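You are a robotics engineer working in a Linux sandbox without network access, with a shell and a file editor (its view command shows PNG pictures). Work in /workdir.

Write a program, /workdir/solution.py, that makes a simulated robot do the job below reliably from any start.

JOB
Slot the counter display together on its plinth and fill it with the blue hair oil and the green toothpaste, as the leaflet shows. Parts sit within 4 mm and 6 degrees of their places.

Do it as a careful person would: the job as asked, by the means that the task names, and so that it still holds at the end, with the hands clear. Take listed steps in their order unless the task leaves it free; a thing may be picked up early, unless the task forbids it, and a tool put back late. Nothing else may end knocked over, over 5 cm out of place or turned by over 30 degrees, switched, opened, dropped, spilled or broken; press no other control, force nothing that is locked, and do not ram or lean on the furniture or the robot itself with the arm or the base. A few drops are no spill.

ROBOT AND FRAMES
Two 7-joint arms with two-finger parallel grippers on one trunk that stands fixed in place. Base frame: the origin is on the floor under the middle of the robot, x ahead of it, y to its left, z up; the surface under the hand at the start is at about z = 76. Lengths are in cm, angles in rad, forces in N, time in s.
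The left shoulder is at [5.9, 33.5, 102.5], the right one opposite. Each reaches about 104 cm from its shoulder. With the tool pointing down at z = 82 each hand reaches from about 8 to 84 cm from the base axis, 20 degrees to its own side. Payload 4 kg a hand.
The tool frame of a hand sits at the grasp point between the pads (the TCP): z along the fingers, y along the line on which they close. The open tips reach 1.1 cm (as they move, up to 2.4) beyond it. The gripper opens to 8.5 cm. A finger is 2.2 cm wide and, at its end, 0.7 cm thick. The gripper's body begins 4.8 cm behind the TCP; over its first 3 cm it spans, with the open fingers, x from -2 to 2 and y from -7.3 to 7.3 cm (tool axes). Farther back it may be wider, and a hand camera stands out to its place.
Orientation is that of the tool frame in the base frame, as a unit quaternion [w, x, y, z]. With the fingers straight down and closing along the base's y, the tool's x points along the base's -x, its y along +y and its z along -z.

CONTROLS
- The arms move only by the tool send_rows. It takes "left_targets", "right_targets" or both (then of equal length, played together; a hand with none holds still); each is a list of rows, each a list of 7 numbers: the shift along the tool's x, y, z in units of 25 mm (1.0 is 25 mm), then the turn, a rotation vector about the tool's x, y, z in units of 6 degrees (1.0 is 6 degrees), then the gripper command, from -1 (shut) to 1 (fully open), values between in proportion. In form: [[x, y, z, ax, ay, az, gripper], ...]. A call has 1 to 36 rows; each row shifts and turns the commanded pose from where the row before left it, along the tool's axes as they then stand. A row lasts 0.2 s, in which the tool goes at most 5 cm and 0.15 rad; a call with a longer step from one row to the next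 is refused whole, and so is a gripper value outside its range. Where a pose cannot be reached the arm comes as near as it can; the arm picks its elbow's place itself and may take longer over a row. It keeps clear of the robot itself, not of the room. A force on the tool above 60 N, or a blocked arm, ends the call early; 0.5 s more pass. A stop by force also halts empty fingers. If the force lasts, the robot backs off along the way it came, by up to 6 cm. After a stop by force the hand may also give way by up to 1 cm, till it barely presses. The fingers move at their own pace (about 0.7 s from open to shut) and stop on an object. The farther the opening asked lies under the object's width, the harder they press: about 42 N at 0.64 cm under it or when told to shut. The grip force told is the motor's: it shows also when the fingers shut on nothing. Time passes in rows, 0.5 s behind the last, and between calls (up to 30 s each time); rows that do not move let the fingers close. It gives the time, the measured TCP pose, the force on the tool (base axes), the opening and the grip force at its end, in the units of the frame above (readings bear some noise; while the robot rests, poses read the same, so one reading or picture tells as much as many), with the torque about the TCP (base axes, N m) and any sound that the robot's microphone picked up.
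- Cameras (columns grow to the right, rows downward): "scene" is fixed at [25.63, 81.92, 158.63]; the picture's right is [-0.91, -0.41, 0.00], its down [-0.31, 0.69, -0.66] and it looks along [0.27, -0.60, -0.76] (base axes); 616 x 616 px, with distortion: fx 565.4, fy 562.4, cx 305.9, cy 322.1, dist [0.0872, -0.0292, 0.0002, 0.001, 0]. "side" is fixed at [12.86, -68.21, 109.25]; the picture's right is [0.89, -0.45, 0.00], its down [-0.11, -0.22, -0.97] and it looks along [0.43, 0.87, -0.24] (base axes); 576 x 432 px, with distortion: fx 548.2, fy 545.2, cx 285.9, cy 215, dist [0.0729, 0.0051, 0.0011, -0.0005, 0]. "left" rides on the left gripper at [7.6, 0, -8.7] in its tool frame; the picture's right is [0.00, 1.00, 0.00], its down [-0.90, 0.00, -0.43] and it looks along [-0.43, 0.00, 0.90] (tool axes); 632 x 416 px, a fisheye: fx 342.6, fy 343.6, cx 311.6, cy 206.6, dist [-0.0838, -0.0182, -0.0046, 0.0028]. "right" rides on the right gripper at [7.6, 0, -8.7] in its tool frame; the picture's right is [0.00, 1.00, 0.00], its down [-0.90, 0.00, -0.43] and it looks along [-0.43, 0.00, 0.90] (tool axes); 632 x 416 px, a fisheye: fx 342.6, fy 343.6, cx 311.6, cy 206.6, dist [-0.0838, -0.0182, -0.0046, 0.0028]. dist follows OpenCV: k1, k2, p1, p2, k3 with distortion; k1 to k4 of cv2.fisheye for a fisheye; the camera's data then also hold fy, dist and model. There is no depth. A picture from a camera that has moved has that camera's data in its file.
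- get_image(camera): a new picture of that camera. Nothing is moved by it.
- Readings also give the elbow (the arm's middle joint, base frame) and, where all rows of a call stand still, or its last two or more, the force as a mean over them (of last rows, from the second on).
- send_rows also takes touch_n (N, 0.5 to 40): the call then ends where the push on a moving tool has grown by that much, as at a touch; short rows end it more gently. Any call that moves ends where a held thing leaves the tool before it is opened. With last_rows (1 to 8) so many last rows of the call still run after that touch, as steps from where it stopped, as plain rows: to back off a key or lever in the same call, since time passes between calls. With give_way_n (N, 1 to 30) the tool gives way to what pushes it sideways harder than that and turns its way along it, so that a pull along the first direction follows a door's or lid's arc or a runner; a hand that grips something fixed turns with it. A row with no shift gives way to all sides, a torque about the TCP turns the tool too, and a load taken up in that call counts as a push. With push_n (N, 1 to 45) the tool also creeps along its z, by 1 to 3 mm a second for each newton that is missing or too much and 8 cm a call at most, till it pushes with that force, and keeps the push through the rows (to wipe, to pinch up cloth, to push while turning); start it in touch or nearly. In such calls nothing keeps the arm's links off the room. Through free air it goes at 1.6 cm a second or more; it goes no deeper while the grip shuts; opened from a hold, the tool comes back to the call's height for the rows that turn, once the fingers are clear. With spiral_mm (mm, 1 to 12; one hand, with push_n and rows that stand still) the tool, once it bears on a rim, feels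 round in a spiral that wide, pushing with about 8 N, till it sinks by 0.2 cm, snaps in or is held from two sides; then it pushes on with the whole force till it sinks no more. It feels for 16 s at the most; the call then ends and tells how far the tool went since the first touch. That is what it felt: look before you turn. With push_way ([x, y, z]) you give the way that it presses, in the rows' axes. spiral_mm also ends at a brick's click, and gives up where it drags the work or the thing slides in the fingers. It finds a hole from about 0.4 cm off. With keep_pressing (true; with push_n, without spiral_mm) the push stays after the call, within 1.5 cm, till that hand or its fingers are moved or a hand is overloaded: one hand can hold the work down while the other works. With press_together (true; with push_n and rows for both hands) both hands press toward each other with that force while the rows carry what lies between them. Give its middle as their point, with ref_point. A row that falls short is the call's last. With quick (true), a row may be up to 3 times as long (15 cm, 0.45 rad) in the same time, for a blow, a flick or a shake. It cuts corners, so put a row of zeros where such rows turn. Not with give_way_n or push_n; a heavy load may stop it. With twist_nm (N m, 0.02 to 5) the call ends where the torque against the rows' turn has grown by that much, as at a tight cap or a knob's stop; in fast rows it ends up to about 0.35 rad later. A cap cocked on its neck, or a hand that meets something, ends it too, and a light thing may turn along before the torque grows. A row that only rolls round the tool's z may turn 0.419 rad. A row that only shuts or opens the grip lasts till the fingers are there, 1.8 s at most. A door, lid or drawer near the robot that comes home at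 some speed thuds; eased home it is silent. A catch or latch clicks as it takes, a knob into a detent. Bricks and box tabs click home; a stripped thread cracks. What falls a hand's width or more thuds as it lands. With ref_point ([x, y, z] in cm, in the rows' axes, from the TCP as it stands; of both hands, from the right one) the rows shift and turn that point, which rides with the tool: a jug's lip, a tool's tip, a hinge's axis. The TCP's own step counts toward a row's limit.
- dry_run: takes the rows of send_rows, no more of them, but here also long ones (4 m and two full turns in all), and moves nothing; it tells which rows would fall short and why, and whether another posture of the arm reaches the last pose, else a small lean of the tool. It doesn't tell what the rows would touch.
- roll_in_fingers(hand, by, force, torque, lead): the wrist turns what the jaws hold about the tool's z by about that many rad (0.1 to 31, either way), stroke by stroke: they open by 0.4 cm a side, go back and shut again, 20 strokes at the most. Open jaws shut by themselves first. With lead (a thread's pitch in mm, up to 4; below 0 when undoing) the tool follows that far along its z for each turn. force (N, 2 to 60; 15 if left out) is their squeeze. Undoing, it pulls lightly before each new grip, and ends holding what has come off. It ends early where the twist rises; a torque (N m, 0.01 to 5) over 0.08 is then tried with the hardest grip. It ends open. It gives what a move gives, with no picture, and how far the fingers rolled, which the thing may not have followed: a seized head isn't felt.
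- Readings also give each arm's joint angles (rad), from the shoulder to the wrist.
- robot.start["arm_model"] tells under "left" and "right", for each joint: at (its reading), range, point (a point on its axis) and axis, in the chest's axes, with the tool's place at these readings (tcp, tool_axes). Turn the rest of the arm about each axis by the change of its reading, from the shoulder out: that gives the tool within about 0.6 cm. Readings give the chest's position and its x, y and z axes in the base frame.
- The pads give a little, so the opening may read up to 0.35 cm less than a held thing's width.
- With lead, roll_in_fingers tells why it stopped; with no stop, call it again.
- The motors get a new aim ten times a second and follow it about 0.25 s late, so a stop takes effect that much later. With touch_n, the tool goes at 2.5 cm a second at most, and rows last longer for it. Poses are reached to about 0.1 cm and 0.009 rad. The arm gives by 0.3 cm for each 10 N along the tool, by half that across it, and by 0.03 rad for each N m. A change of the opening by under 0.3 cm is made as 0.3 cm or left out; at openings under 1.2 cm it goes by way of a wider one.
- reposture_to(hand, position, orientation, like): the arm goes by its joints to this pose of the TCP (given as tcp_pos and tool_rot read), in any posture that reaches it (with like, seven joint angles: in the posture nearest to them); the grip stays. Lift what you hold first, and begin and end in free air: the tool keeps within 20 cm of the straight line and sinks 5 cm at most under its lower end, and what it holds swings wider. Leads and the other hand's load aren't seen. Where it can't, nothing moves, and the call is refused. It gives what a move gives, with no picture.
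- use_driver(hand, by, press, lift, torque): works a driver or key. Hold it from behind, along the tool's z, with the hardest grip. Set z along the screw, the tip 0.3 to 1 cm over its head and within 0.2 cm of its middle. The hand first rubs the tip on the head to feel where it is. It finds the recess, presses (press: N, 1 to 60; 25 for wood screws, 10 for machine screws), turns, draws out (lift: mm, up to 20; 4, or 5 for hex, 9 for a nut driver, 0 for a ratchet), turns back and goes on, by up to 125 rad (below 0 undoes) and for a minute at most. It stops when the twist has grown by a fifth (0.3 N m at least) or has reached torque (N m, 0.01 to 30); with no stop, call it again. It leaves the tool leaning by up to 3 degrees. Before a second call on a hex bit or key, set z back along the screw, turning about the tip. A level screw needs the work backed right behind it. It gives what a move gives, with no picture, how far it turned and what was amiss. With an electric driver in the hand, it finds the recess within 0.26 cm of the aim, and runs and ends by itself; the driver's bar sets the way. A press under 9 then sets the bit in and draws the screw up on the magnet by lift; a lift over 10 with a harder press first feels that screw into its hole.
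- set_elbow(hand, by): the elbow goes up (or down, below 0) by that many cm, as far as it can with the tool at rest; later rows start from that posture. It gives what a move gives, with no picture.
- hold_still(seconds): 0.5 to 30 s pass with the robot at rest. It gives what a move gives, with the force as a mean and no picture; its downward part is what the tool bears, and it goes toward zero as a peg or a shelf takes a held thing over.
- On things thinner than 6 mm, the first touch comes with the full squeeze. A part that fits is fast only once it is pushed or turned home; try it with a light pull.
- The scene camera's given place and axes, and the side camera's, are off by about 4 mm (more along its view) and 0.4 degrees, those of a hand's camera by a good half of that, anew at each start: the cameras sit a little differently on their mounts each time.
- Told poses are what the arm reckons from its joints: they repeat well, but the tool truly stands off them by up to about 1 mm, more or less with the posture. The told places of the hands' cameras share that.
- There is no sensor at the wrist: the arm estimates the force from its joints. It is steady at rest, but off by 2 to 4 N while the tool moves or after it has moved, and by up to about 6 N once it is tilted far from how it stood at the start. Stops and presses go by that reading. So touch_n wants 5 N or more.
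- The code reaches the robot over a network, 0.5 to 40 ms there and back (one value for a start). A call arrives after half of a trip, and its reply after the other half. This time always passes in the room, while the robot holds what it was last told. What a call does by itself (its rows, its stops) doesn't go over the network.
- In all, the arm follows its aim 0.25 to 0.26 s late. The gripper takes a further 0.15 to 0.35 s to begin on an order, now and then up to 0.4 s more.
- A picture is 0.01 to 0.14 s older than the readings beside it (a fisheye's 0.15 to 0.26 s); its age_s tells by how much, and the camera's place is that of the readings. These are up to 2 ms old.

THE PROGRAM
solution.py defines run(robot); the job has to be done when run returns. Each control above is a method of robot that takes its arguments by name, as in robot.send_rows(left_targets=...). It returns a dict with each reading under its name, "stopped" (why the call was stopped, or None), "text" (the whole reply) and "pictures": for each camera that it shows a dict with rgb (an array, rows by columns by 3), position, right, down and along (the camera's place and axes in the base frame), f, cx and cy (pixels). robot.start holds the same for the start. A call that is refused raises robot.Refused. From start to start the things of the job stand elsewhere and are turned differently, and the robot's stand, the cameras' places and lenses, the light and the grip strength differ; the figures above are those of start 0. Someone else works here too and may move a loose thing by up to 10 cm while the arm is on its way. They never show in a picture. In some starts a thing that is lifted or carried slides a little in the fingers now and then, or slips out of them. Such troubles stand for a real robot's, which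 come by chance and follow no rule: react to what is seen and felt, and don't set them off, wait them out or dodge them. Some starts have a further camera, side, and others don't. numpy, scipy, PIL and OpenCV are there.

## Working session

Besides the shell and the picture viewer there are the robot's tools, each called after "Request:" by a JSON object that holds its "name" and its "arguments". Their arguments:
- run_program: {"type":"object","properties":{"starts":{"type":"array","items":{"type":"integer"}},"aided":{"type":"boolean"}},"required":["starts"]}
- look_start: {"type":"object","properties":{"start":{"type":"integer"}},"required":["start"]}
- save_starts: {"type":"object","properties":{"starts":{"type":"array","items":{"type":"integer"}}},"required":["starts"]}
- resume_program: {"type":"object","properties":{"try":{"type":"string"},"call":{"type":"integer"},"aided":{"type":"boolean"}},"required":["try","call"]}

Start 0 reads:
clock: 0.0
left_tcp_pos: [43.06, 16.01, 109.59]
left_tool_rot: [-0.002, -0.002, 1.0, -0.001]
left_force: [0.0, 0.0, 0.0]
left_wrist_torque: [0.0, 0.0, 0.0]
left_width: 8.51
left_grasp_force: 0.1
left_joint angles: [-0.211, 0.353, -0.923, 1.412, 0.276, 1.515, 2.44]
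left_elbow: [19.49, 36.71, 142.2]
right_tcp_pos: [41.2, -20.47, 111.23]
right_tool_rot: [0.001, 0.001, 1.0, 0.0]
right_force: [0.0, 0.0, 0.0]
right_wrist_torque: [0.0, 0.0, 0.0]
right_width: 8.51
right_grasp_force: 0.1
right_joint angles: [-0.473, 0.288, -1.091, 1.468, 0.255, 1.538, 2.531]
right_elbow: [15.71, -39.02, 143.01]
chest position: [-0.01, -0.01, 102.46]
chest axes: [[1.0, 0.0, 0.0], [0.0, 1.0, 0.0], [0.0, 0.0, 1.0]]
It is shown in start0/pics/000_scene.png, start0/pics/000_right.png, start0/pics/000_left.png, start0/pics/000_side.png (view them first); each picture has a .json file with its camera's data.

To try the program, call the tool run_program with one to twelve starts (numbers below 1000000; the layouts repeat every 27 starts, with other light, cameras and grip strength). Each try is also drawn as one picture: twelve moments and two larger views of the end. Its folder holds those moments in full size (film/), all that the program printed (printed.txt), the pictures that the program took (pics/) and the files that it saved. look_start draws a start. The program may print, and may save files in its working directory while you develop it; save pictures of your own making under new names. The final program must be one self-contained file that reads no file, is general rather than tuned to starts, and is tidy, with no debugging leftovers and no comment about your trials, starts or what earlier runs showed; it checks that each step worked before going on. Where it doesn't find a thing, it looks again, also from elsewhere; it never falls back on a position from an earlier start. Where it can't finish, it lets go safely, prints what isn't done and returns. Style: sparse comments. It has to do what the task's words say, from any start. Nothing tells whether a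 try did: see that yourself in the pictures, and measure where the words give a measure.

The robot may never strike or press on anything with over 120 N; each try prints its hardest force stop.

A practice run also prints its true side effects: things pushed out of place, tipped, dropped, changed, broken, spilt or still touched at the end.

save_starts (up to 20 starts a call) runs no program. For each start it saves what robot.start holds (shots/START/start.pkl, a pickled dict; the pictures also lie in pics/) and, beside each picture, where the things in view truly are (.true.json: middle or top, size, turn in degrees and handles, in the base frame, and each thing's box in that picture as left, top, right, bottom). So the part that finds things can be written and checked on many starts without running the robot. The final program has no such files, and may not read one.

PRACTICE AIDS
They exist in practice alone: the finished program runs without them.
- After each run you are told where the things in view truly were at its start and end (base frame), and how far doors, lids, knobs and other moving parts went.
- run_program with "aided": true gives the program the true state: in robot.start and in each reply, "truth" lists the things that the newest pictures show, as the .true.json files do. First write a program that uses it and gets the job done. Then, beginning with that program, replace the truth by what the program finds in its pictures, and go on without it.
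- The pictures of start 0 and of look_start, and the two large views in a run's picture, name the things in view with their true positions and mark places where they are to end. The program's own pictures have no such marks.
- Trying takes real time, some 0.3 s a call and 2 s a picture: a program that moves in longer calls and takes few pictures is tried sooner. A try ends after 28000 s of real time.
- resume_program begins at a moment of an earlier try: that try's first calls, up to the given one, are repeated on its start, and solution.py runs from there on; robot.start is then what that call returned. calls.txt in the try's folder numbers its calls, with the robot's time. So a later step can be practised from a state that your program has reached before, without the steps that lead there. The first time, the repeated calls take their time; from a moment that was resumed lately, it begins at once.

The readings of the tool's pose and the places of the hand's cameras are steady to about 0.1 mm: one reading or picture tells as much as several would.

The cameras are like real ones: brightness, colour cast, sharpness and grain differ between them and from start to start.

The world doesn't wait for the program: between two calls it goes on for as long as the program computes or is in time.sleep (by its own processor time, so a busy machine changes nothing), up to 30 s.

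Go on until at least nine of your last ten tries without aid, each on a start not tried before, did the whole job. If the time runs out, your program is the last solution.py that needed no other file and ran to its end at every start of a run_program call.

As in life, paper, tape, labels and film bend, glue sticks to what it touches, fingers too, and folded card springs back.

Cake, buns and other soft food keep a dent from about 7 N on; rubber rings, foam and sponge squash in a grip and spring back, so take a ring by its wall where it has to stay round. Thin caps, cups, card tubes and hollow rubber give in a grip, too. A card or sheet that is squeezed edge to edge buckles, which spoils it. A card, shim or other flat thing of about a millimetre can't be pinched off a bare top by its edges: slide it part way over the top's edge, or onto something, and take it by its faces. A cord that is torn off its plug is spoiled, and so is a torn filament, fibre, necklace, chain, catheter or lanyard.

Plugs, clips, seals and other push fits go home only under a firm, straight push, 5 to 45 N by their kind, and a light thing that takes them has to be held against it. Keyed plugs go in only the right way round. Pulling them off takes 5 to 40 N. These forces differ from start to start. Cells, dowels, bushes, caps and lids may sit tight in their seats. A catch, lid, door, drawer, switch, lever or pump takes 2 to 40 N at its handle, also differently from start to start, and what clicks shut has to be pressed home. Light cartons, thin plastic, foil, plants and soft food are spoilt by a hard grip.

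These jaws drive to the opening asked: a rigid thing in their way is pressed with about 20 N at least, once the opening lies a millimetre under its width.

```bash
cd /workdir; ls -laR . | head -50; cat start0/pics/*.json; nproc; free -g; python3 -c "import cv2, scipy, numpy, sys; print(cv2.__version__, scipy.__version__, numpy.__version__, sys.version)"
```

```text
.:
total 16
drwxr-xr-x  4 agent agent 4096 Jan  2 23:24 .
drwxr-xr-x 22 root  root  4096 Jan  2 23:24 ..
drwxr-xr-x  2 agent agent 4096 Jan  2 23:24 pics
drwxr-xr-x  3 agent agent 4096 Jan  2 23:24 start0

./pics:
total 8
drwxr-xr-x 2 agent agent 4096 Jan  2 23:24 .
drwxr-xr-x 4 agent agent 4096 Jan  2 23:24 ..

./start0:
total 12
drwxr-xr-x 3 agent agent 4096 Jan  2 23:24 .
drwxr-xr-x 4 agent agent 4096 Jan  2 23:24 ..
drwxr-xr-x 2 agent agent 4096 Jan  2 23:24 pics

./start0/pics:
total 1784
drwxr-xr-x 2 agent agent   4096 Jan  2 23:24 .
drwxr-xr-x 3 agent agent   4096 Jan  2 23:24 ..
-rw-r--r-- 1 agent agent    272 Jan  1  1970 000_left.json
-rw-r--r-- 1 agent agent 425171 Jan  1  1970 000_left.png
-rw-r--r-- 1 agent agent    267 Jan  1  1970 000_right.json
-rw-r--r-- 1 agent agent 376212 Jan  1  1970 000_right.png
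-rw-r--r-- 1 agent agent    274 Jan  1  1970 000_scene.json
-rw-r--r-- 1 agent agent 639495 Jan  1  1970 000_scene.png
-rw-r--r-- 1 agent agent    273 Jan  1  1970 000_side.json
-rw-r--r-- 1 agent agent 353422 Jan  1  1970 000_side.png
{"position": [35.47, 16.08, 118.38], "right": [-0.0028, 1.0, -0.0005], "down": [0.9044, 0.0027, 0.4267], "along": [0.4267, 0.0008, -0.9044], "f": 342.6, "cx": 311.6, "cy": 206.6, "fy": 343.6, "dist": [-0.0838, -0.0182, -0.0046, 0.0028], "model": "fisheye", "age_s": 0.211}{"position": [33.66, -20.41, 119.94], "right": [0.0014, 1.0, 0.0008], "down": [0.902, -0.0016, 0.4317], "along": [0.4317, 0.0, -0.902], "f": 342.6, "cx": 311.6, "cy": 206.6, "fy": 343.6, "dist": [-0.0838, -0.0182, -0.0046, 0.0028], "model": "fisheye", "age_s": 0.199}{"position": [25.63, 81.92, 158.63], "right": [-0.9139, -0.4058, 0.0], "down": [-0.3064, 0.6901, -0.6556], "along": [0.2661, -0.5992, -0.7551], "f": 565.4, "cx": 305.9, "cy": 322.1, "fy": 562.4, "dist": [0.0872, -0.0292, 0.0002, 0.001, 0], "model": "radial", "age_s": 0.063}{"position": [12.86, -68.21, 109.25], "right": [0.8941, -0.4478, 0.0], "down": [-0.109, -0.2177, -0.9699], "along": [0.4343, 0.8672, -0.2434], "f": 548.2, "cx": 285.9, "cy": 215.0, "fy": 545.2, "dist": [0.0729, 0.0051, 0.0011, -0.0005, 0], "model": "radial", "age_s": 0.09}2
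               total        used        free      shared  buff/cache   available
Mem:               3           0           3           0           0           3
Swap:              0           0           0
4.12.0 1.16.1 2.3.5 3.13.15 (main, Aug  5 2026, 12:25:43) [GCC 15.3.0]
```

View /workdir/start0/pics/000_scene.png

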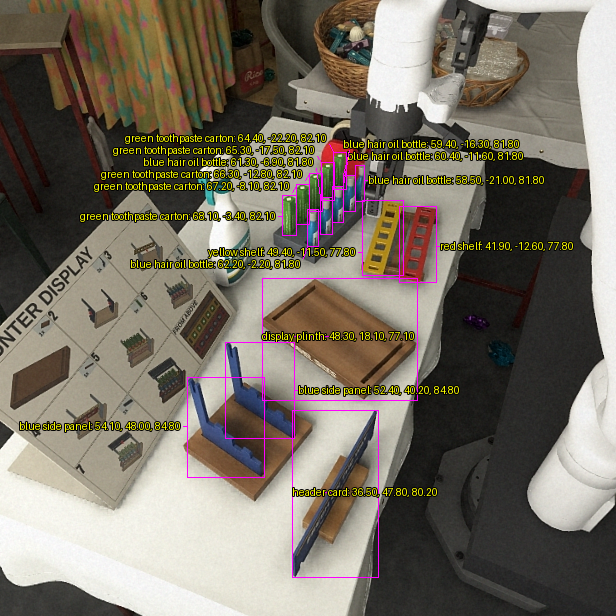

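View /workdir/start0/pics/000_right.png

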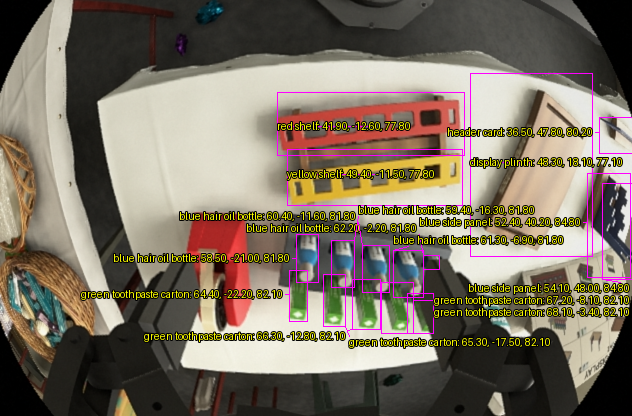

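View /workdir/start0/pics/000_left.png

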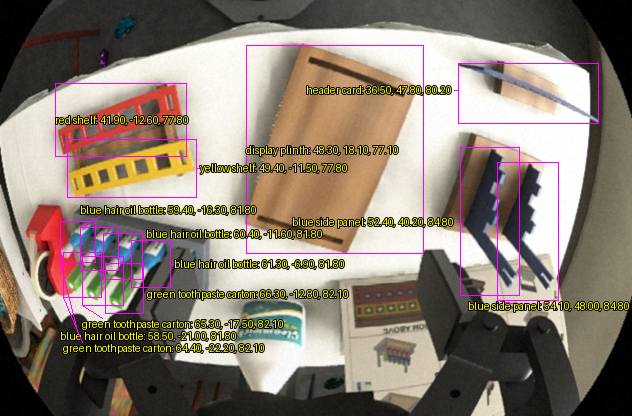

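View /workdir/start0/pics/000_side.png

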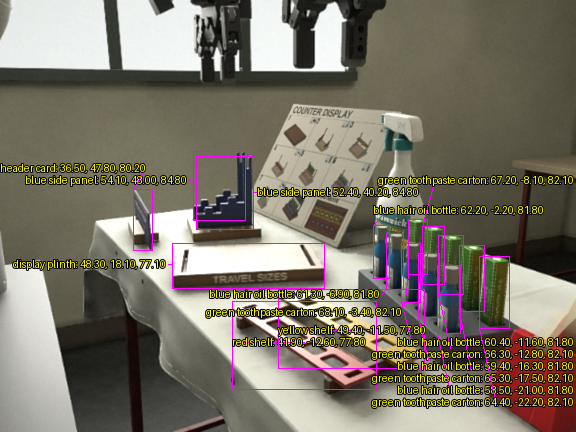

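Request:
{"name": "save_starts", "arguments": {"starts": [0,1,2,3,4,5,6,7,8,9,10,11,12,13,14,15,16,17,18,19]}}

```text
shots/0: start.pkl, pics/000_scene.true.json, pics/000_right.true.json, pics/000_left.true.json, pics/000_side.true.json
shots/1: start.pkl, pics/000_scene.true.json, pics/000_right.true.json, pics/000_left.true.json, pics/000_side.true.json
shots/2: start.pkl, pics/000_scene.true.json, pics/000_right.true.json, pics/000_left.true.json, pics/000_side.true.json
shots/3: start.pkl, pics/000_scene.true.json, pics/000_right.true.json, pics/000_left.true.json, pics/000_side.true.json
shots/4: start.pkl, pics/000_scene.true.json, pics/000_right.true.json, pics/000_left.true.json, pics/000_side.true.json
shots/5: start.pkl, pics/000_scene.true.json, pics/000_right.true.json, pics/000_left.true.json, pics/000_side.true.json
shots/6: start.pkl, pics/000_scene.true.json, pics/000_right.true.json, pics/000_left.true.json, pics/000_side.true.json
shots/7: start.pkl, pics/000_scene.true.json, pics/000_right.true.json, pics/000_left.true.json, pics/000_side.true.json
shots/8: start.pkl, pics/000_scene.true.json, pics/000_right.true.json, pics/000_left.true.json, pics/000_side.true.json
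shots/9: start.pkl, pics/000_scene.true.json, pics/000_right.true.json, pics/000_left.true.json, pics/000_side.true.json
shots/10: start.pkl, pics/000_scene.true.json, pics/000_right.true.json, pics/000_left.true.json, pics/000_side.true.json
shots/11: start.pkl, pics/000_scene.true.json, pics/000_right.true.json, pics/000_left.true.json, pics/000_side.true.json
shots/12: start.pkl, pics/000_scene.true.json, pics/000_right.true.json, pics/000_left.true.json, pics/000_side.true.json
shots/13: start.pkl, pics/000_scene.true.json, pics/000_right.true.json, pics/000_left.true.json, pics/000_side.true.json
shots/14: start.pkl, pics/000_scene.true.json, pics/000_right.true.json, pics/000_left.true.json, pics/000_side.true.json
shots/15: start.pkl, pics/000_scene.true.json, pics/000_right.true.json, pics/000_left.true.json, pics/000_side.true.json
shots/16: start.pkl, pics/000_scene.true.json, pics/000_right.true.json, pics/000_left.true.json, pics/000_side.true.json
shots/17: start.pkl, pics/000_scene.true.json, pics/000_right.true.json, pics/000_left.true.json, pics/000_side.true.json
shots/18: start.pkl, pics/000_scene.true.json, pics/000_right.true.json, pics/000_left.true.json, pics/000_side.true.json
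shots/19: start.pkl, pics/000_scene.true.json, pics/000_right.true.json, pics/000_left.true.json, pics/000_side.true.json
```

Request:
{"name": "look_start", "arguments": {"start": 1}}

```text
clock: 0.0
left_tcp_pos: [52.9, 26.03, 102.92]
left_tool_rot: [0.001, 0.0, 1.0, -0.001]
left_force: [0.0, 0.0, 0.0]
left_wrist_torque: [0.0, 0.0, 0.0]
left_width: 8.53
left_grasp_force: 0.1
left_joint angles: [-0.333, 0.527, -0.801, 1.372, 0.375, 1.395, 2.679]
left_elbow: [25.4, 40.5, 139.1]
right_tcp_pos: [47.48, -26.55, 108.72]
right_tool_rot: [0.001, 0.0, 1.0, 0.0]
right_force: [0.0, 0.0, 0.0]
right_wrist_torque: [0.0, 0.0, 0.0]
right_width: 8.53
right_grasp_force: 0.1
right_joint angles: [-0.627, 0.588, -1.396, 1.4, 0.579, 1.616, 2.438]
right_elbow: [23.78, -47.29, 137.81]
chest position: [0.01, -0.01, 102.48]
chest axes: [[1.0, -0.0002, 0.0], [0.0002, 1.0, 0.0], [0.0, 0.0, 1.0]]
pictures: runs/002_start1/pics/000_scene.png, runs/002_start1/pics/000_right.png, runs/002_start1/pics/000_left.png, runs/002_start1/pics/000_side.png
```

Request:
{"name": "save_starts", "arguments": {"starts": [20,21,22,23,24,25,26]}}

```text
shots/20: start.pkl, pics/000_scene.true.json, pics/000_right.true.json, pics/000_left.true.json, pics/000_side.true.json
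shots/21: start.pkl, pics/000_scene.true.json, pics/000_right.true.json, pics/000_left.true.json, pics/000_side.true.json
shots/22: start.pkl, pics/000_scene.true.json, pics/000_right.true.json, pics/000_left.true.json, pics/000_side.true.json
shots/23: start.pkl, pics/000_scene.true.json, pics/000_right.true.json, pics/000_left.true.json, pics/000_side.true.json
shots/24: start.pkl, pics/000_scene.true.json, pics/000_right.true.json, pics/000_left.true.json, pics/000_side.true.json
shots/25: start.pkl, pics/000_scene.true.json, pics/000_right.true.json, pics/000_left.true.json, pics/000_side.true.json
shots/26: start.pkl, pics/000_scene.true.json, pics/000_right.true.json, pics/000_left.true.json, pics/000_side.true.json
```

```bash
cd /workdir; ls shots/0 shots/0/pics; cat shots/0/pics/000_scene.true.json; python3 -c "
import pickle
d=pickle.load(open('shots/0/start.pkl','rb'))
for k,v in d.items():
    if k!='pictures': print(k,v)
for k,v in d['pictures'].items():
    print(k,{a:(b if a!='rgb' else b.shape) for a,b in v.items()})
"
```

```text
shots/0:
pics
start.pkl

shots/0/pics:
000_left.json
000_left.png
000_left.true.json
000_right.json
000_right.png
000_right.true.json
000_scene.json
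000_scene.png
000_scene.true.json
000_side.json
000_side.png
000_side.true.json
{"time_s": 0.0, "things": [{"name": "display plinth", "centre": [48.3, 18.1, 77.1], "size": [25.0, 15.0, 2.2], "yaw": 161.0, "tilt": 0, "foot_top_z": [76.0, 78.2], "box": [262, 278, 417, 400]}, {"name": "blue side panel", "centre": [54.1, 48.0, 84.8], "size": [0.6, 12.0, 16.5], "yaw": -102.0, "tilt": 0, "foot_top_z": [76.6, 93.1], "box": [187, 377, 264, 477]}, {"name": "blue side panel", "centre": [52.4, 40.2, 84.8], "size": [0.6, 12.0, 16.5], "yaw": -102.0, "tilt": 0, "foot_top_z": [76.6, 93.1], "box": [225, 342, 294, 438]}, {"name": "red shelf", "centre": [41.9, -12.6, 77.8], "size": [24.0, 4.4, 0.5], "yaw": -82.0, "tilt": 0, "foot_top_z": [77.6, 78.1], "box": [399, 206, 436, 282]}, {"name": "yellow shelf", "centre": [49.4, -11.5, 77.8], "size": [24.0, 4.4, 0.5], "yaw": -82.0, "tilt": 0, "foot_top_z": [77.6, 78.1], "box": [362, 200, 403, 275]}, {"name": "header card", "centre": [36.5, 47.8, 80.2], "size": [25.0, 0.4, 7.5], "yaw": -96.0, "tilt": 0, "foot_top_z": [76.5, 84.0], "box": [292, 410, 378, 577]}, {"name": "blue hair oil bottle", "centre": [62.2, -2.2, 81.8], "size": [2.7, 1.9, 10.5], "yaw": -101.0, "tilt": 0, "foot_top_z": [76.6, 87.1], "box": [307, 209, 318, 246]}, {"name": "green toothpaste carton", "centre": [68.1, -3.4, 82.1], "size": [2.1, 1.9, 11.0], "yaw": -101.0, "tilt": 0, "foot_top_z": [76.6, 87.6], "box": [282, 195, 296, 235]}, {"name": "blue hair oil bottle", "centre": [61.3, -6.9, 81.8], "size": [2.7, 1.9, 10.5], "yaw": -101.0, "tilt": 0, "foot_top_z": [76.6, 87.1], "box": [320, 197, 332, 234]}, {"name": "green toothpaste carton", "centre": [67.2, -8.1, 82.1], "size": [2.1, 1.9, 11.0], "yaw": -101.0, "tilt": 0, "foot_top_z": [76.6, 87.6], "box": [296, 184, 309, 224]}, {"name":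 "blue hair oil bottle", "centre": [60.4, -11.6, 81.8], "size": [2.7, 1.9, 10.5], "yaw": -101.0, "tilt": 0, "foot_top_z": [76.6, 87.1], "box": [332, 186, 343, 222]}, {"name": "green toothpaste carton", "centre": [66.3, -12.8, 82.1], "size": [2.1, 1.9, 11.0], "yaw": -101.0, "tilt": 0, "foot_top_z": [76.6, 87.6], "box": [309, 173, 322, 211]}, {"name": "blue hair oil bottle", "centre": [59.4, -16.3, 81.8], "size": [2.7, 1.9, 10.5], "yaw": -101.0, "tilt": 0, "foot_top_z": [76.6, 87.1], "box": [343, 175, 355, 211]}, {"name": "green toothpaste carton", "centre": [65.3, -17.5, 82.1], "size": [2.1, 1.9, 11.0], "yaw": -101.0, "tilt": 0, "foot_top_z": [76.6, 87.6], "box": [321, 162, 334, 200]}, {"name": "blue hair oil bottle", "centre": [58.5, -21.0, 81.8], "size": [2.7, 1.9, 10.5], "yaw": -101.0, "tilt": 0, "foot_top_z": [76.6, 87.1], "box": [355, 165, 364, 201]}, {"name": "green toothpaste carton", "centre": [64.4, -22.2, 82.1], "size": [2.1, 1.9, 11.0], "yaw": -101.0, "tilt": 0, "foot_top_z": [76.6, 87.6], "box": [333, 152, 346, 189]}]}stopped None
text clock: 0.0
left_tcp_pos: [43.06, 16.01, 109.59]
left_tool_rot: [-0.002, -0.002, 1.0, -0.001]
left_force: [0.0, 0.0, 0.0]
left_wrist_torque: [0.0, 0.0, 0.0]
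left_width: 8.51
left_grasp_force: 0.1
left_joint angles: [-0.211, 0.353, -0.923, 1.412, 0.276, 1.515, 2.44]
left_elbow: [19.49, 36.71, 142.2]
right_tcp_pos: [41.2, -20.47, 111.23]
right_tool_rot: [0.001, 0.001, 1.0, 0.0]
right_force: [0.0, 0.0, 0.0]
right_wrist_torque: [0.0, 0.0, 0.0]
right_width: 8.51
right_grasp_force: 0.1
right_joint angles: [-0.473, 0.288, -1.091, 1.468, 0.255, 1.538, 2.531]
right_elbow: [15.71, -39.02, 143.01]
chest position: [-0.01, -0.01, 102.46]
chest axes: [[1.0, 0.0, 0.0], [0.0, 1.0, 0.0], [0.0, 0.0, 1.0]]
clock 0.0
left_tcp_pos [43.06, 16.01, 109.59]
left_tool_rot [-0.002, -0.002, 1.0, -0.001]
left_force [0.0, 0.0, 0.0]
left_wrist_torque [0.0, 0.0, 0.0]
left_width 8.51
left_grasp_force 0.1
left_joint angles [-0.211, 0.353, -0.923, 1.412, 0.276, 1.515, 2.44]
left_elbow [19.49, 36.71, 142.2]
right_tcp_pos [41.2, -20.47, 111.23]
right_tool_rot [0.001, 0.001, 1.0, 0.0]
right_force [0.0, 0.0, 0.0]
right_wrist_torque [0.0, 0.0, 0.0]
right_width 8.51
right_grasp_force 0.1
right_joint angles [-0.473, 0.288, -1.091, 1.468, 0.255, 1.538, 2.531]
right_elbow [15.71, -39.02, 143.01]
chest position [-0.01, -0.01, 102.46]
chest axes [[1.0, 0.0, 0.0], [0.0, 1.0, 0.0], [0.0, 0.0, 1.0]]
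arm_model {'left': {'at': [-0.21136, 0.35186, -0.9238, 1.41249, 0.27594, 1.51547, 2.44067], 'range': [[-3.05433, 3.05433], [-2.19911, 2.19911], [-3.05433, 3.05433], [0.03491, 2.53073], [-3.05433, 3.05433], [-2.04204, 2.04204], [-3.05433, 3.05433]], 'point': [[6.0, 33.0, -12.84], [5.89, 33.53, 0.0], [12.84, 35.67, 19.75], [19.54, 36.71, 39.67], [35.1, 22.86, 38.66], [43.19, 16.05, 38.05], [43.12, 16.01, 21.31]], 'axis': [[0.0, 0.0, -1.0], [-0.2097, 0.9778, 0.0], [0.3369, 0.0723, 0.9388], [0.606, 0.7465, -0.2749], [0.7647, -0.6418, -0.0572], [0.6427, 0.7661, -0.0031], [-0.0034, -0.0012, -1.0]], 'slides': [False, False, False, False, False, False, False], 'tcp': [43.07, 16.0, 7.1], 'tool_axes': [[-1.0, -0.0029, 0.0034], [-0.0029, 1.0, -0.0012], [-0.0034, -0.0012, -1.0]]}, 'right': {'at': [-0.47351, 0.28711, -1.09153, 1.46747, 0.25552, 1.53798, 2.5316], 'range': [[-3.05433, 3.05433], [-2.19911, 2.19911], [-3.05433, 3.05433], [0.03491, 2.53073], [-3.05433, 3.05433], [-2.04204, 2.04204], [-3.05433, 3.05433]], 'point': [[6.0, -33.0, -12.84], [5.76, -33.48, 0.0], [10.77, -36.76, 20.18], [15.72, -38.97, 40.51], [32.46, -26.55, 40.03], [41.14, -20.48, 39.7], [41.17, -20.47, 22.95]], 'axis': [[0.0, 0.0, 1.0], [0.456, 0.89, 0.0], [-0.2521, 0.1292, -0.959], [-0.5471, 0.7985, 0.2513], [-0.82, -0.5716, 0.031], [-0.5719, 0.8203, -0.0014], [-0.0022, 0.0001, 1.0]], 'slides': [False, False, False, False, False, False, False], 'tcp': [41.2, -20.47, 8.75], 'tool_axes': [[-1.0, 0.0013, -0.0022], [0.0013, 1.0, -0.0001], [0.0022, -0.0001, -1.0]]}}
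scene {'position': array([ 25.63,  81.92, 158.63]), 'right': array([-0.9139, -0.4058,  0.    ]), 'down': array([-0.3064,  0.6901, -0.6556]), 'along': array([ 0.2661, -0.5992, -0.7551]), 'f': 565.4, 'cx': 305.9, 'cy': 322.1, 'fy': 562.4, 'dist': array([ 0.0872, -0.0292,  0.0002,  0.001 ,  0.    ]), 'model': 'radial', 'age_s': 0.063, 'rgb': (616, 616, 3)}
right {'position': array([ 33.66, -20.41, 119.94]), 'right': array([1.4e-03, 1.0e+00, 8.0e-04]), 'down': array([ 0.902 , -0.0016,  0.4317]), 'along': array([ 0.4317,  0.    , -0.902 ]), 'f': 342.6, 'cx': 311.6, 'cy': 206.6, 'fy': 343.6, 'dist': array([-0.0838, -0.0182, -0.0046,  0.0028]), 'model': 'fisheye', 'age_s': 0.199, 'rgb': (416, 632, 3)}
left {'position': array([ 35.47,  16.08, 118.38]), 'right': array([-2.8e-03,  1.0e+00, -5.0e-04]), 'down': array([0.9044, 0.0027, 0.4267]), 'along': array([ 4.267e-01,  8.000e-04, -9.044e-01]), 'f': 342.6, 'cx': 311.6, 'cy': 206.6, 'fy': 343.6, 'dist': array([-0.0838, -0.0182, -0.0046,  0.0028]), 'model': 'fisheye', 'age_s': 0.211, 'rgb': (416, 632, 3)}
side {'position': array([ 12.86, -68.21, 109.25]), 'right': array([ 0.8941, -0.4478,  0.    ]), 'down': array([-0.109 , -0.2177, -0.9699]), 'along': array([ 0.4343,  0.8672, -0.2434]), 'f': 548.2, 'cx': 285.9, 'cy': 215.0, 'fy': 545.2, 'dist': array([ 0.0729,  0.0051,  0.0011, -0.0005,  0.    ]), 'model': 'radial', 'age_s': 0.09, 'rgb': (432, 576, 3)}
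```

View /workdir/runs/002_start1/pics/000_scene.png

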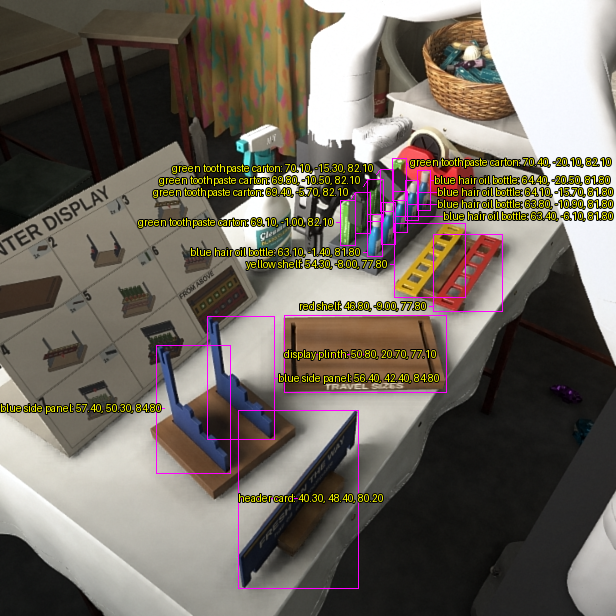

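```bash
cd /workdir; cat > tab.py <<'E'
import json,pickle,glob,os
import numpy as np
for s in range(27):
    d=pickle.load(open(f'shots/{s}/start.pkl','rb'))
    th={}
    for f in glob.glob(f'shots/{s}/pics/*.true.json'):
        for t in json.load(open(f))['things']:
            th[(t['name'],tuple(t['centre']))]=t
    th=list(th.values())
    def g(n): return [t for t in th if t['name']==n]
    o=f'{s:2d} '
    for n,a in (('display plinth','P'),('blue side panel','S'),('red shelf','R'),('yellow shelf','Y'),('header card','H')):
        for t in g(n): o+=f"{a}({t['centre'][0]:.0f},{t['centre'][1]:.0f},{t['yaw']:.0f}) "
    for n,a in (('blue hair oil bottle','B'),('green toothpaste carton','G')):
        c=np.mean([t['centre'] for t in g(n)],0); o+=f"{a}{len(g(n))}({c[0]:.0f},{c[1]:.0f},{g(n)[0]['yaw']:.0f}) "
    print(o, g('display plinth')[0]['foot_top_z'], list(d['pictures']), set(t['name'] for t in th)-{'display plinth','blue side panel','red shelf','yellow shelf','header card','blue hair oil bottle','green toothpaste carton'})
    print('     ',set((t['name'][:8],tuple(t['size'])) for t in th) if s<3 else '', d['pictures']['scene']['position'], d['pictures']['left']['f'],d['pictures']['left']['rgb'].shape, d['pictures']['scene']['rgb'].shape)
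E
python3 tab.py
python3 -c "
from PIL import Image
for k,r in enumerate([range(0,9),range(9,18),range(18,27)]):
    W=Image.new('RGB',(616*3,616*3))
    for i,s in enumerate(r):
        W.paste(Image.open(f'shots/{s}/pics/000_scene.png'),(616*(i%3),616*(i//3)))
    W.save(f'pics/m{k}.png')
"
```

```text
 0 P(48,18,161) S(54,48,-102) S(52,40,-102) R(42,-13,-82) Y(49,-12,-82) H(36,48,-96) B5(60,-12,-101) G5(66,-13,-101)  [76.0, 78.2] ['scene', 'right', 'left', 'side'] set()
      {('green to', (2.1, 1.9, 11.0)), ('display ', (25.0, 15.0, 2.2)), ('red shel', (24.0, 4.4, 0.5)), ('blue sid', (0.6, 12.0, 16.5)), ('yellow s', (24.0, 4.4, 0.5)), ('blue hai', (2.7, 1.9, 10.5)), ('header c', (25.0, 0.4, 7.5))} [ 25.63  81.92 158.63] 342.6 (416, 632, 3) (616, 616, 3)
 1 P(51,21,40) S(57,50,-97) S(56,42,-97) R(47,-9,-83) Y(54,-8,-83) H(40,48,-86) B5(64,-11,-86) G5(70,-11,-86)  [76.0, 78.2] ['scene', 'right', 'left', 'side'] set()
      {('green to', (2.1, 1.9, 11.0)), ('display ', (25.0, 15.0, 2.2)), ('red shel', (24.0, 4.4, 0.5)), ('blue sid', (0.6, 12.0, 16.5)), ('yellow s', (24.0, 4.4, 0.5)), ('blue hai', (2.7, 1.9, 10.5)), ('header c', (25.0, 0.4, 7.5))} [ 12.99  82.35 150.98] 342.6 (416, 632, 3) (616, 616, 3)
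 2 P(50,10,77) S(51,44,-91) S(51,36,-91) R(41,-22,-87) Y(49,-21,-87) H(37,40,-94) B5(58,-21,-85) G5(64,-21,-85)  [76.0, 78.2] ['scene', 'right', 'left', 'side'] set()
      {('green to', (2.1, 1.9, 11.0)), ('display ', (25.0, 15.0, 2.2)), ('red shel', (24.0, 4.4, 0.5)), ('blue sid', (0.6, 12.0, 16.5)), ('yellow s', (24.0, 4.4, 0.5)), ('blue hai', (2.7, 1.9, 10.5)), ('header c', (25.0, 0.4, 7.5))} [  5.47 112.63 156.88] 342.6 (416, 632, 3) (616, 616, 3)
 3 P(48,20,-83) S(49,50,-106) S(47,42,-106) R(39,-12,-90) Y(47,-12,-90) H(32,42,-73) B5(57,-11,-91) G5(63,-11,-91)  [76.0, 78.2] ['scene', 'right', 'left', 'side'] set()
       [  5.74 117.75 164.46] 342.6 (416, 632, 3) (616, 616, 3)
 4 P(48,27,-169) S(53,60,-81) S(54,52,-81) R(40,0,-85) Y(48,1,-85) H(40,56,-87) B5(59,-0,-79) G5(65,1,-79)  [76.0, 78.2] ['scene', 'right', 'left', 'side'] set()
       [  0.53 -35.08 146.31] 342.6 (416, 632, 3) (616, 616, 3)
 5 P(58,27,-103) S(60,59,-118) S(56,52,-118) R(51,-6,-95) Y(58,-7,-95) H(43,54,-85) B5(67,-6,-94) G5(73,-6,-94)  [76.0, 78.2] ['scene', 'right', 'left', 'side'] set()
       [ 89.37  78.81 157.49] 342.6 (416, 632, 3) (616, 616, 3)
 6 P(41,25,-12) S(49,53,-97) S(48,45,-97) R(38,-1,-92) Y(46,-1,-92) H(33,50,-75) B5(55,-5,-87) G5(61,-5,-87)  [76.0, 78.2] ['scene', 'right', 'left', 'side'] set()
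       [ 88.16  55.58 162.88] 342.6 (416, 632, 3) (616, 616, 3)
 7 P(50,20,31) S(51,53,-73) S(54,45,-73) R(42,-14,-88) Y(49,-14,-88) H(37,48,-95) B5(61,-10,-88) G5(67,-10,-88)  [76.0, 78.2] ['scene', 'right', 'left', 'side'] set()
       [ -4.21 -37.2  153.02] 342.6 (416, 632, 3) (616, 616, 3)
 8 P(61,17,-95) S(64,51,-112) S(61,44,-112) R(51,-12,-94) Y(59,-12,-94) H(48,45,-86) B5(69,-15,-90) G5(75,-15,-90)  [76.0, 78.2] ['scene', 'right', 'left', 'side'] set()
       [ 65.26 -60.42 146.36] 342.6 (416, 632, 3) (616, 616, 3)
 9 P(57,21,-80) S(60,51,-74) S(62,43,-74) R(51,-9,-94) Y(59,-9,-94) H(46,50,-80) B5(68,-10,-85) G5(74,-10,-85)  [76.0, 78.2] ['scene', 'right', 'left', 'side'] set()
       [ 27.09  90.89 148.34] 342.6 (416, 632, 3) (616, 616, 3)
10 P(59,14,-70) S(61,50,-58) S(65,44,-58) R(51,-19,-88) Y(58,-19,-88) H(46,47,-85) B5(67,-16,-90) G5(73,-16,-90)  [76.0, 78.2] ['scene', 'right', 'left', 'side'] set()
       [ 82.12 -51.72 156.84] 342.6 (416, 632, 3) (616, 616, 3)
11 P(60,10,-109) S(63,45,-65) S(66,38,-65) R(51,-20,-79) Y(59,-19,-79) H(47,41,-91) B5(70,-20,-97) G5(76,-21,-97)  [76.0, 78.2] ['scene', 'right', 'left', 'side'] set()
       [ 21.9   73.52 152.04] 342.6 (416, 632, 3) (616, 616, 3)
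12 P(55,24,-86) S(53,51,-87) S(53,43,-87) R(41,-7,-90) Y(49,-7,-90) H(37,54,-87) B5(57,-7,-92) G5(63,-7,-92)  [76.0, 78.2] ['scene', 'right', 'left', 'side'] set()
       [ 10.83  96.62 143.03] 342.6 (416, 632, 3) (616, 616, 3)
13 P(50,25,-11) S(58,61,-97) S(57,53,-97) R(47,-0,-91) Y(54,-0,-91) H(44,56,-77) B5(62,-5,-91) G5(68,-5,-91)  [76.0, 78.2] ['scene', 'right', 'left', 'side'] set()
       [ 93.89 -57.89 177.75] 342.6 (416, 632, 3) (616, 616, 3)
14 P(45,22,28) S(52,56,-73) S(54,49,-73) R(42,-7,-83) Y(50,-6,-83) H(38,52,-76) B5(60,-7,-89) G5(66,-7,-89)  [76.0, 78.2] ['scene', 'right', 'left', 'side'] set()
       [ 24.54  90.89 149.48] 342.6 (416, 632, 3) (616, 616, 3)
15 P(58,20,-79) S(57,54,-67) S(61,46,-67) R(47,-10,-83) Y(55,-9,-83) H(42,45,-95) B5(64,-8,-88) G5(70,-8,-88)  [76.0, 78.2] ['scene', 'right', 'left', 'side'] set()
       [ 11.92  88.97 137.64] 342.6 (416, 632, 3) (616, 616, 3)
16 P(46,25,153) S(56,52,-98) S(55,44,-98) R(41,-5,-90) Y(48,-5,-90) H(40,52,-76) B5(62,-7,-72) G5(68,-5,-72)  [76.0, 78.2] ['scene', 'right', 'left', 'side'] set()
       [  3.48  79.88 153.89] 342.6 (416, 632, 3) (616, 616, 3)
17 P(44,23,93) S(51,54,-88) S(52,46,-88) R(40,-5,-81) Y(48,-4,-81) H(39,52,-93) B5(60,-1,-81) G5(66,-0,-81)  [76.0, 78.2] ['scene', 'right', 'left', 'side'] set()
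       [ 78.56 -25.42 163.07] 342.6 (416, 632, 3) (616, 616, 3)
18 P(45,22,-172) S(47,49,-77) S(49,42,-77) R(36,-6,-90) Y(44,-6,-90) H(35,46,-87) B5(54,-11,-95) G5(60,-12,-95)  [76.0, 78.2] ['scene', 'right', 'left', 'side'] set()
       [ -5.94 -33.28 158.65] 342.6 (416, 632, 3) (616, 616, 3)
19 P(60,27,-82) S(62,56,-94) S(61,48,-94) R(46,-0,-95) Y(53,-1,-95) H(46,54,-111) B5(63,-3,-87) G5(69,-2,-87)  [76.0, 78.2] ['scene', 'right', 'left', 'side'] set()
       [ -5.25  86.64 139.11] 342.6 (416, 632, 3) (616, 616, 3)
20 P(47,15,-88) S(56,44,-61) S(60,37,-61) R(46,-17,-88) Y(54,-17,-88) H(41,47,-78) B5(63,-8,-85) G5(69,-8,-85)  [76.0, 78.2] ['scene', 'right', 'left', 'side'] set()
       [ 63.5  -55.01 153.01] 342.6 (416, 632, 3) (616, 616, 3)
21 P(46,24,11) S(54,54,-73) S(56,46,-73) R(41,-7,-76) Y(48,-5,-76) H(40,50,-101) B5(59,-8,-92) G5(65,-8,-92)  [76.0, 78.2] ['scene', 'right', 'left', 'side'] set()
       [  4.08 -21.06 167.58] 342.6 (416, 632, 3) (616, 616, 3)
22 P(50,14,2) S(55,43,-100) S(53,35,-100) R(40,-15,-78) Y(47,-14,-78) H(38,40,-91) B5(60,-22,-98) G5(66,-23,-98)  [76.0, 78.2] ['scene', 'right', 'left', 'side'] set()
       [ 86.85 -43.8  159.31] 342.6 (416, 632, 3) (616, 616, 3)
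23 P(56,14,78) S(61,50,-90) S(61,42,-90) R(45,-17,-81) Y(53,-16,-81) H(49,44,-97) B5(63,-18,-83) G5(69,-17,-83)  [76.0, 78.2] ['scene', 'right', 'left', 'side'] set()
       [ 30.49  89.03 144.56] 342.6 (416, 632, 3) (616, 616, 3)
24 P(62,24,-94) S(64,56,-74) S(66,48,-74) R(50,-9,-85) Y(57,-9,-85) H(48,52,-101) B5(68,-11,-92) G5(74,-11,-92)  [76.0, 78.2] ['scene', 'right', 'left', 'side'] set()
       [ 33.99  89.99 152.36] 342.6 (416, 632, 3) (616, 616, 3)
25 P(55,28,-88) S(54,56,-98) S(53,48,-98) R(42,-8,-94) Y(50,-8,-94) H(37,52,-100) B5(59,-3,-86) G5(65,-2,-86)  [76.0, 78.2] ['scene', 'right', 'left', 'side'] set()
       [ 27.45  99.11 144.07] 342.6 (416, 632, 3) (616, 616, 3)
26 P(56,24,-16) S(63,55,-100) S(61,47,-100) R(51,-14,-87) Y(59,-14,-87) H(47,51,-80) B5(67,-5,-93) G5(73,-5,-93)  [76.0, 78.2] ['scene', 'right', 'left', 'side'] set()
       [ -5.67 137.66 199.  ] 342.6 (416, 632, 3) (616, 616, 3)
```

View /workdir/pics/m0.png

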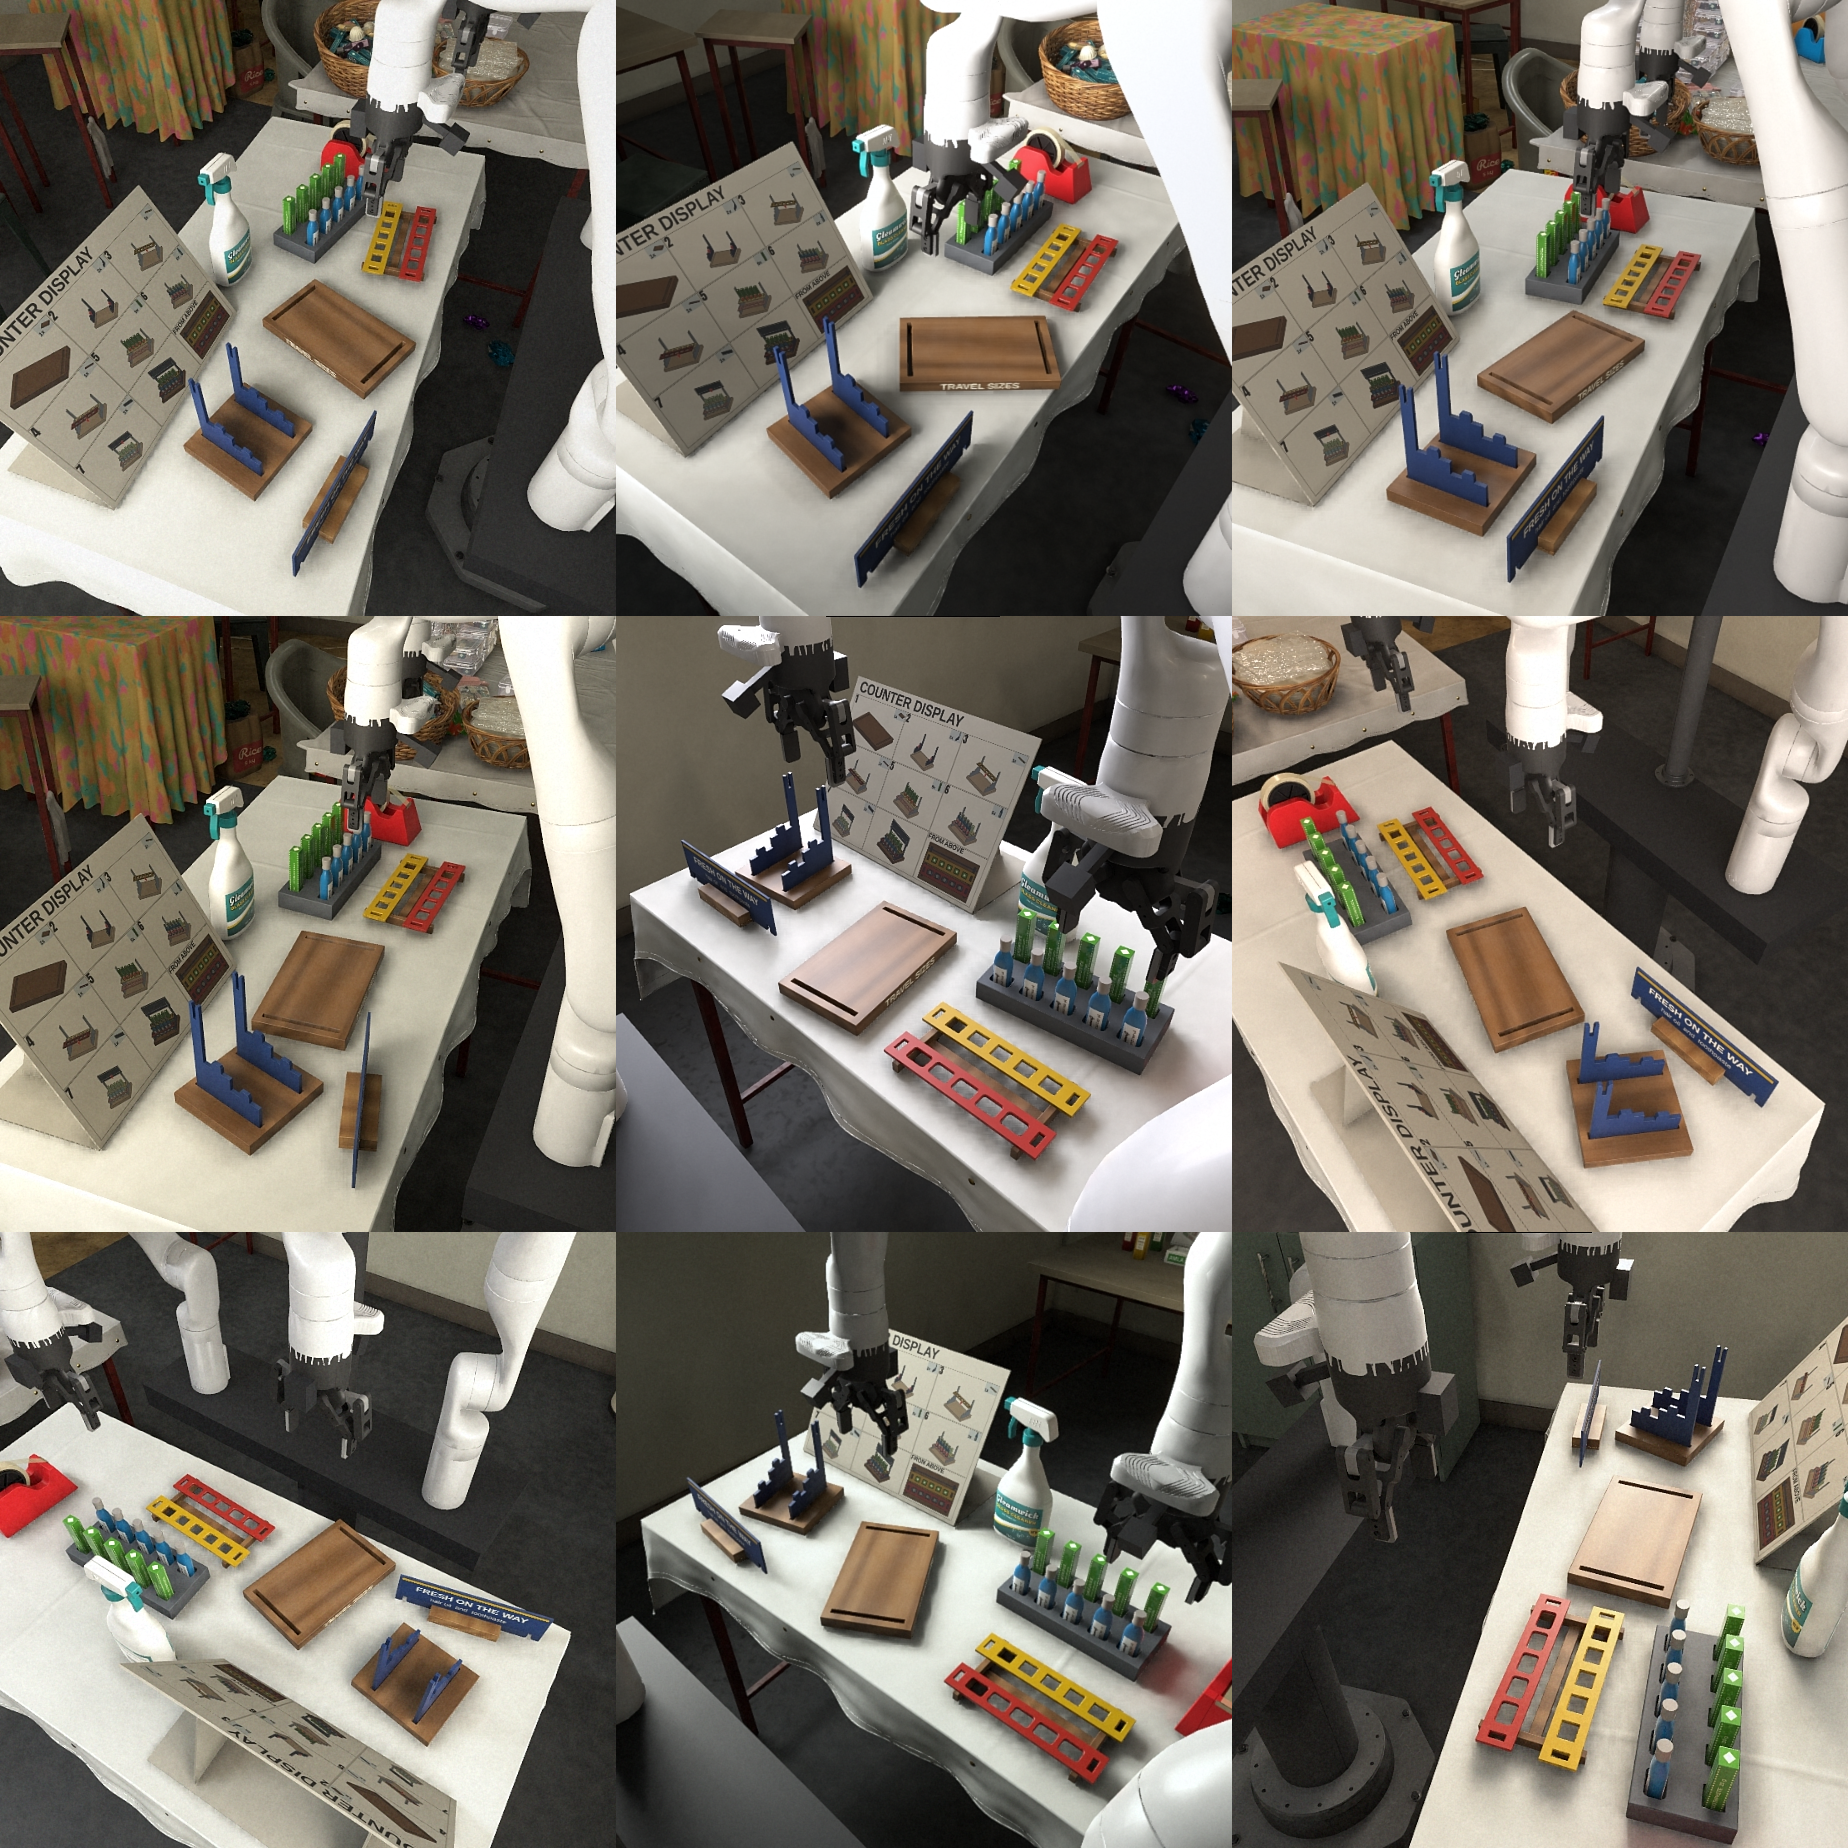

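```bash
cd /workdir; mkdir -p dev; cat > dev/camlib.py <<'E'
import numpy as np, cv2, json, pickle, glob
from PIL import Image
def load(path):
    path=path.replace('.png','')
    c=json.load(open(path+'.json'))
    for k in ('position','right','down','along','dist'): c[k]=np.array(c[k],float)
    c['rgb']=np.array(Image.open(path+'.png').convert('RGB'))
    return c
def axes(c):
    R=np.array([c['right'],c['down'],c['along']],float)
    u,_,v=np.linalg.svd(R); return u@v
def project(c,P):
    q=(np.asarray(P,float)-c['position'])@axes(c).T
    x,y,z=q[...,0],q[...,1],q[...,2]; k=c['dist']
    if c['model']=='fisheye':
        r=np.hypot(x,y)+1e-12; t=np.arctan2(r,z); t2=t*t
        s=t*(1+t2*(k[0]+t2*(k[1]+t2*(k[2]+t2*k[3]))))/r
        a,b=x*s,y*s
    else:
        x=x/z;y=y/z;r2=x*x+y*y;s=1+r2*(k[0]+r2*(k[1]+r2*k[4]))
        a=x*s+2*k[2]*x*y+k[3]*(r2+2*x*x); b=y*s+k[2]*(r2+2*y*y)+2*k[3]*x*y
    return np.stack([a*c['f']+c['cx'],b*c['fy']+c['cy']],-1)
def rays(c,uv):
    uv=np.asarray(uv,float).reshape(-1,1,2)
    K=np.array([[c['f'],0,c['cx']],[0,c['fy'],c['cy']],[0,0,1]])
    if c['model']=='fisheye': n=cv2.fisheye.undistortPoints(uv,K,c['dist'])
    else: n=cv2.undistortPoints(uv,K,c['dist'])
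    d=np.c_[n.reshape(-1,2),np.ones(len(uv))]@axes(c)
    return d/np.linalg.norm(d,axis=1,keepdims=True)
def tri(obs):
    A=np.zeros((3,3));b=np.zeros(3)
    for c,uv in obs:
        d=rays(c,uv)[0];M=np.eye(3)-np.outer(d,d);A+=M;b+=M@c['position']
    return np.linalg.solve(A,b)
def onz(c,uv,z):
    d=rays(c,uv); return c['position']+d*((z-c['position'][2])/d[:,2:3])
def rectify(c,o,ex,ey,xr,yr,res,interp=cv2.INTER_CUBIC):
    xs=np.arange(xr[0],xr[1],res)+res/2; ys=np.arange(yr[1],yr[0],-res)-res/2
    P=np.asarray(o,float)+xs[None,:,None]*np.asarray(ex)+ys[:,None,None]*np.asarray(ey)
    uv=project(c,P).astype(np.float32)
    return cv2.remap(c['rgb'],uv[...,0],uv[...,1],interp)
def grid(im,xr,yr,res,step=1,col=(0,255,0)):
    im=im.copy()
    for x in np.arange(np.ceil(xr[0]),xr[1],step):
        for y in np.arange(np.ceil(yr[0]),yr[1],step):
            cv2.drawMarker(im,(int((x-xr[0])/res),int((yr[1]-y)/res)),col,cv2.MARKER_CROSS,5)
        cv2.putText(im,'%g'%x,(int((x-xr[0])/res)-6,12),0,0.4,(255,0,255),1)
    for y in np.arange(np.ceil(yr[0]),yr[1],step):
        cv2.putText(im,'%g'%y,(0,int((yr[1]-y)/res)+4),0,0.4,(255,0,255),1)
    return im
def truth(s):
    th={}
    for f in glob.glob(f'/workdir/shots/{s}/pics/*.true.json'):
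        for t in json.load(open(f))['things']: th[(t['name'],tuple(t['centre']))]=t
    return list(th.values())
def montage(ims,cols,path=None):
    h=max(i.shape[0] for i in ims);w=max(i.shape[1] for i in ims)
    W=np.zeros((h*((len(ims)+cols-1)//cols),w*cols,3),np.uint8)
    for k,i in enumerate(ims):
        if i.ndim==2: i=np.dstack([i]*3)
        W[h*(k//cols):h*(k//cols)+i.shape[0],w*(k%cols):w*(k%cols)+i.shape[1]]=i
    if path: Image.fromarray(W).save(path)
    return W
E
cat > /tmp/a.py <<'E'
import sys; sys.path.insert(0,'/workdir/dev')
from camlib import *
a=load('shots/0/pics/000_scene');b=load('shots/0/pics/000_side');l=load('shots/0/pics/000_left')
print('top right',tri([(a,(140,186)),(b,(385,108))]))
print('bottom right',tri([(a,(236,313)),(b,(332,246))]), onz(a,[(236,313),(113,510),(8,470)],76), onz(b,[(332,246),(256,219)],76))
print('spray top',tri([(a,(215,160)),(b,(403,115))]))
E
python3 /tmp/a.py
```

```text
top right [ 80.81509249  22.85085652 103.60731517]
bottom right [67.62705967 20.51775011 76.90594798] [[68.24060493 19.74027352 76.        ]
 [65.83693041 61.79206496 76.        ]
 [84.48990442 62.82768787 76.        ]] [[68.91374601 22.81253149 76.        ]
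 [63.92318629 49.90712522 76.        ]]
spray top [ 74.80649872   9.89831377 102.8157668 ]
```

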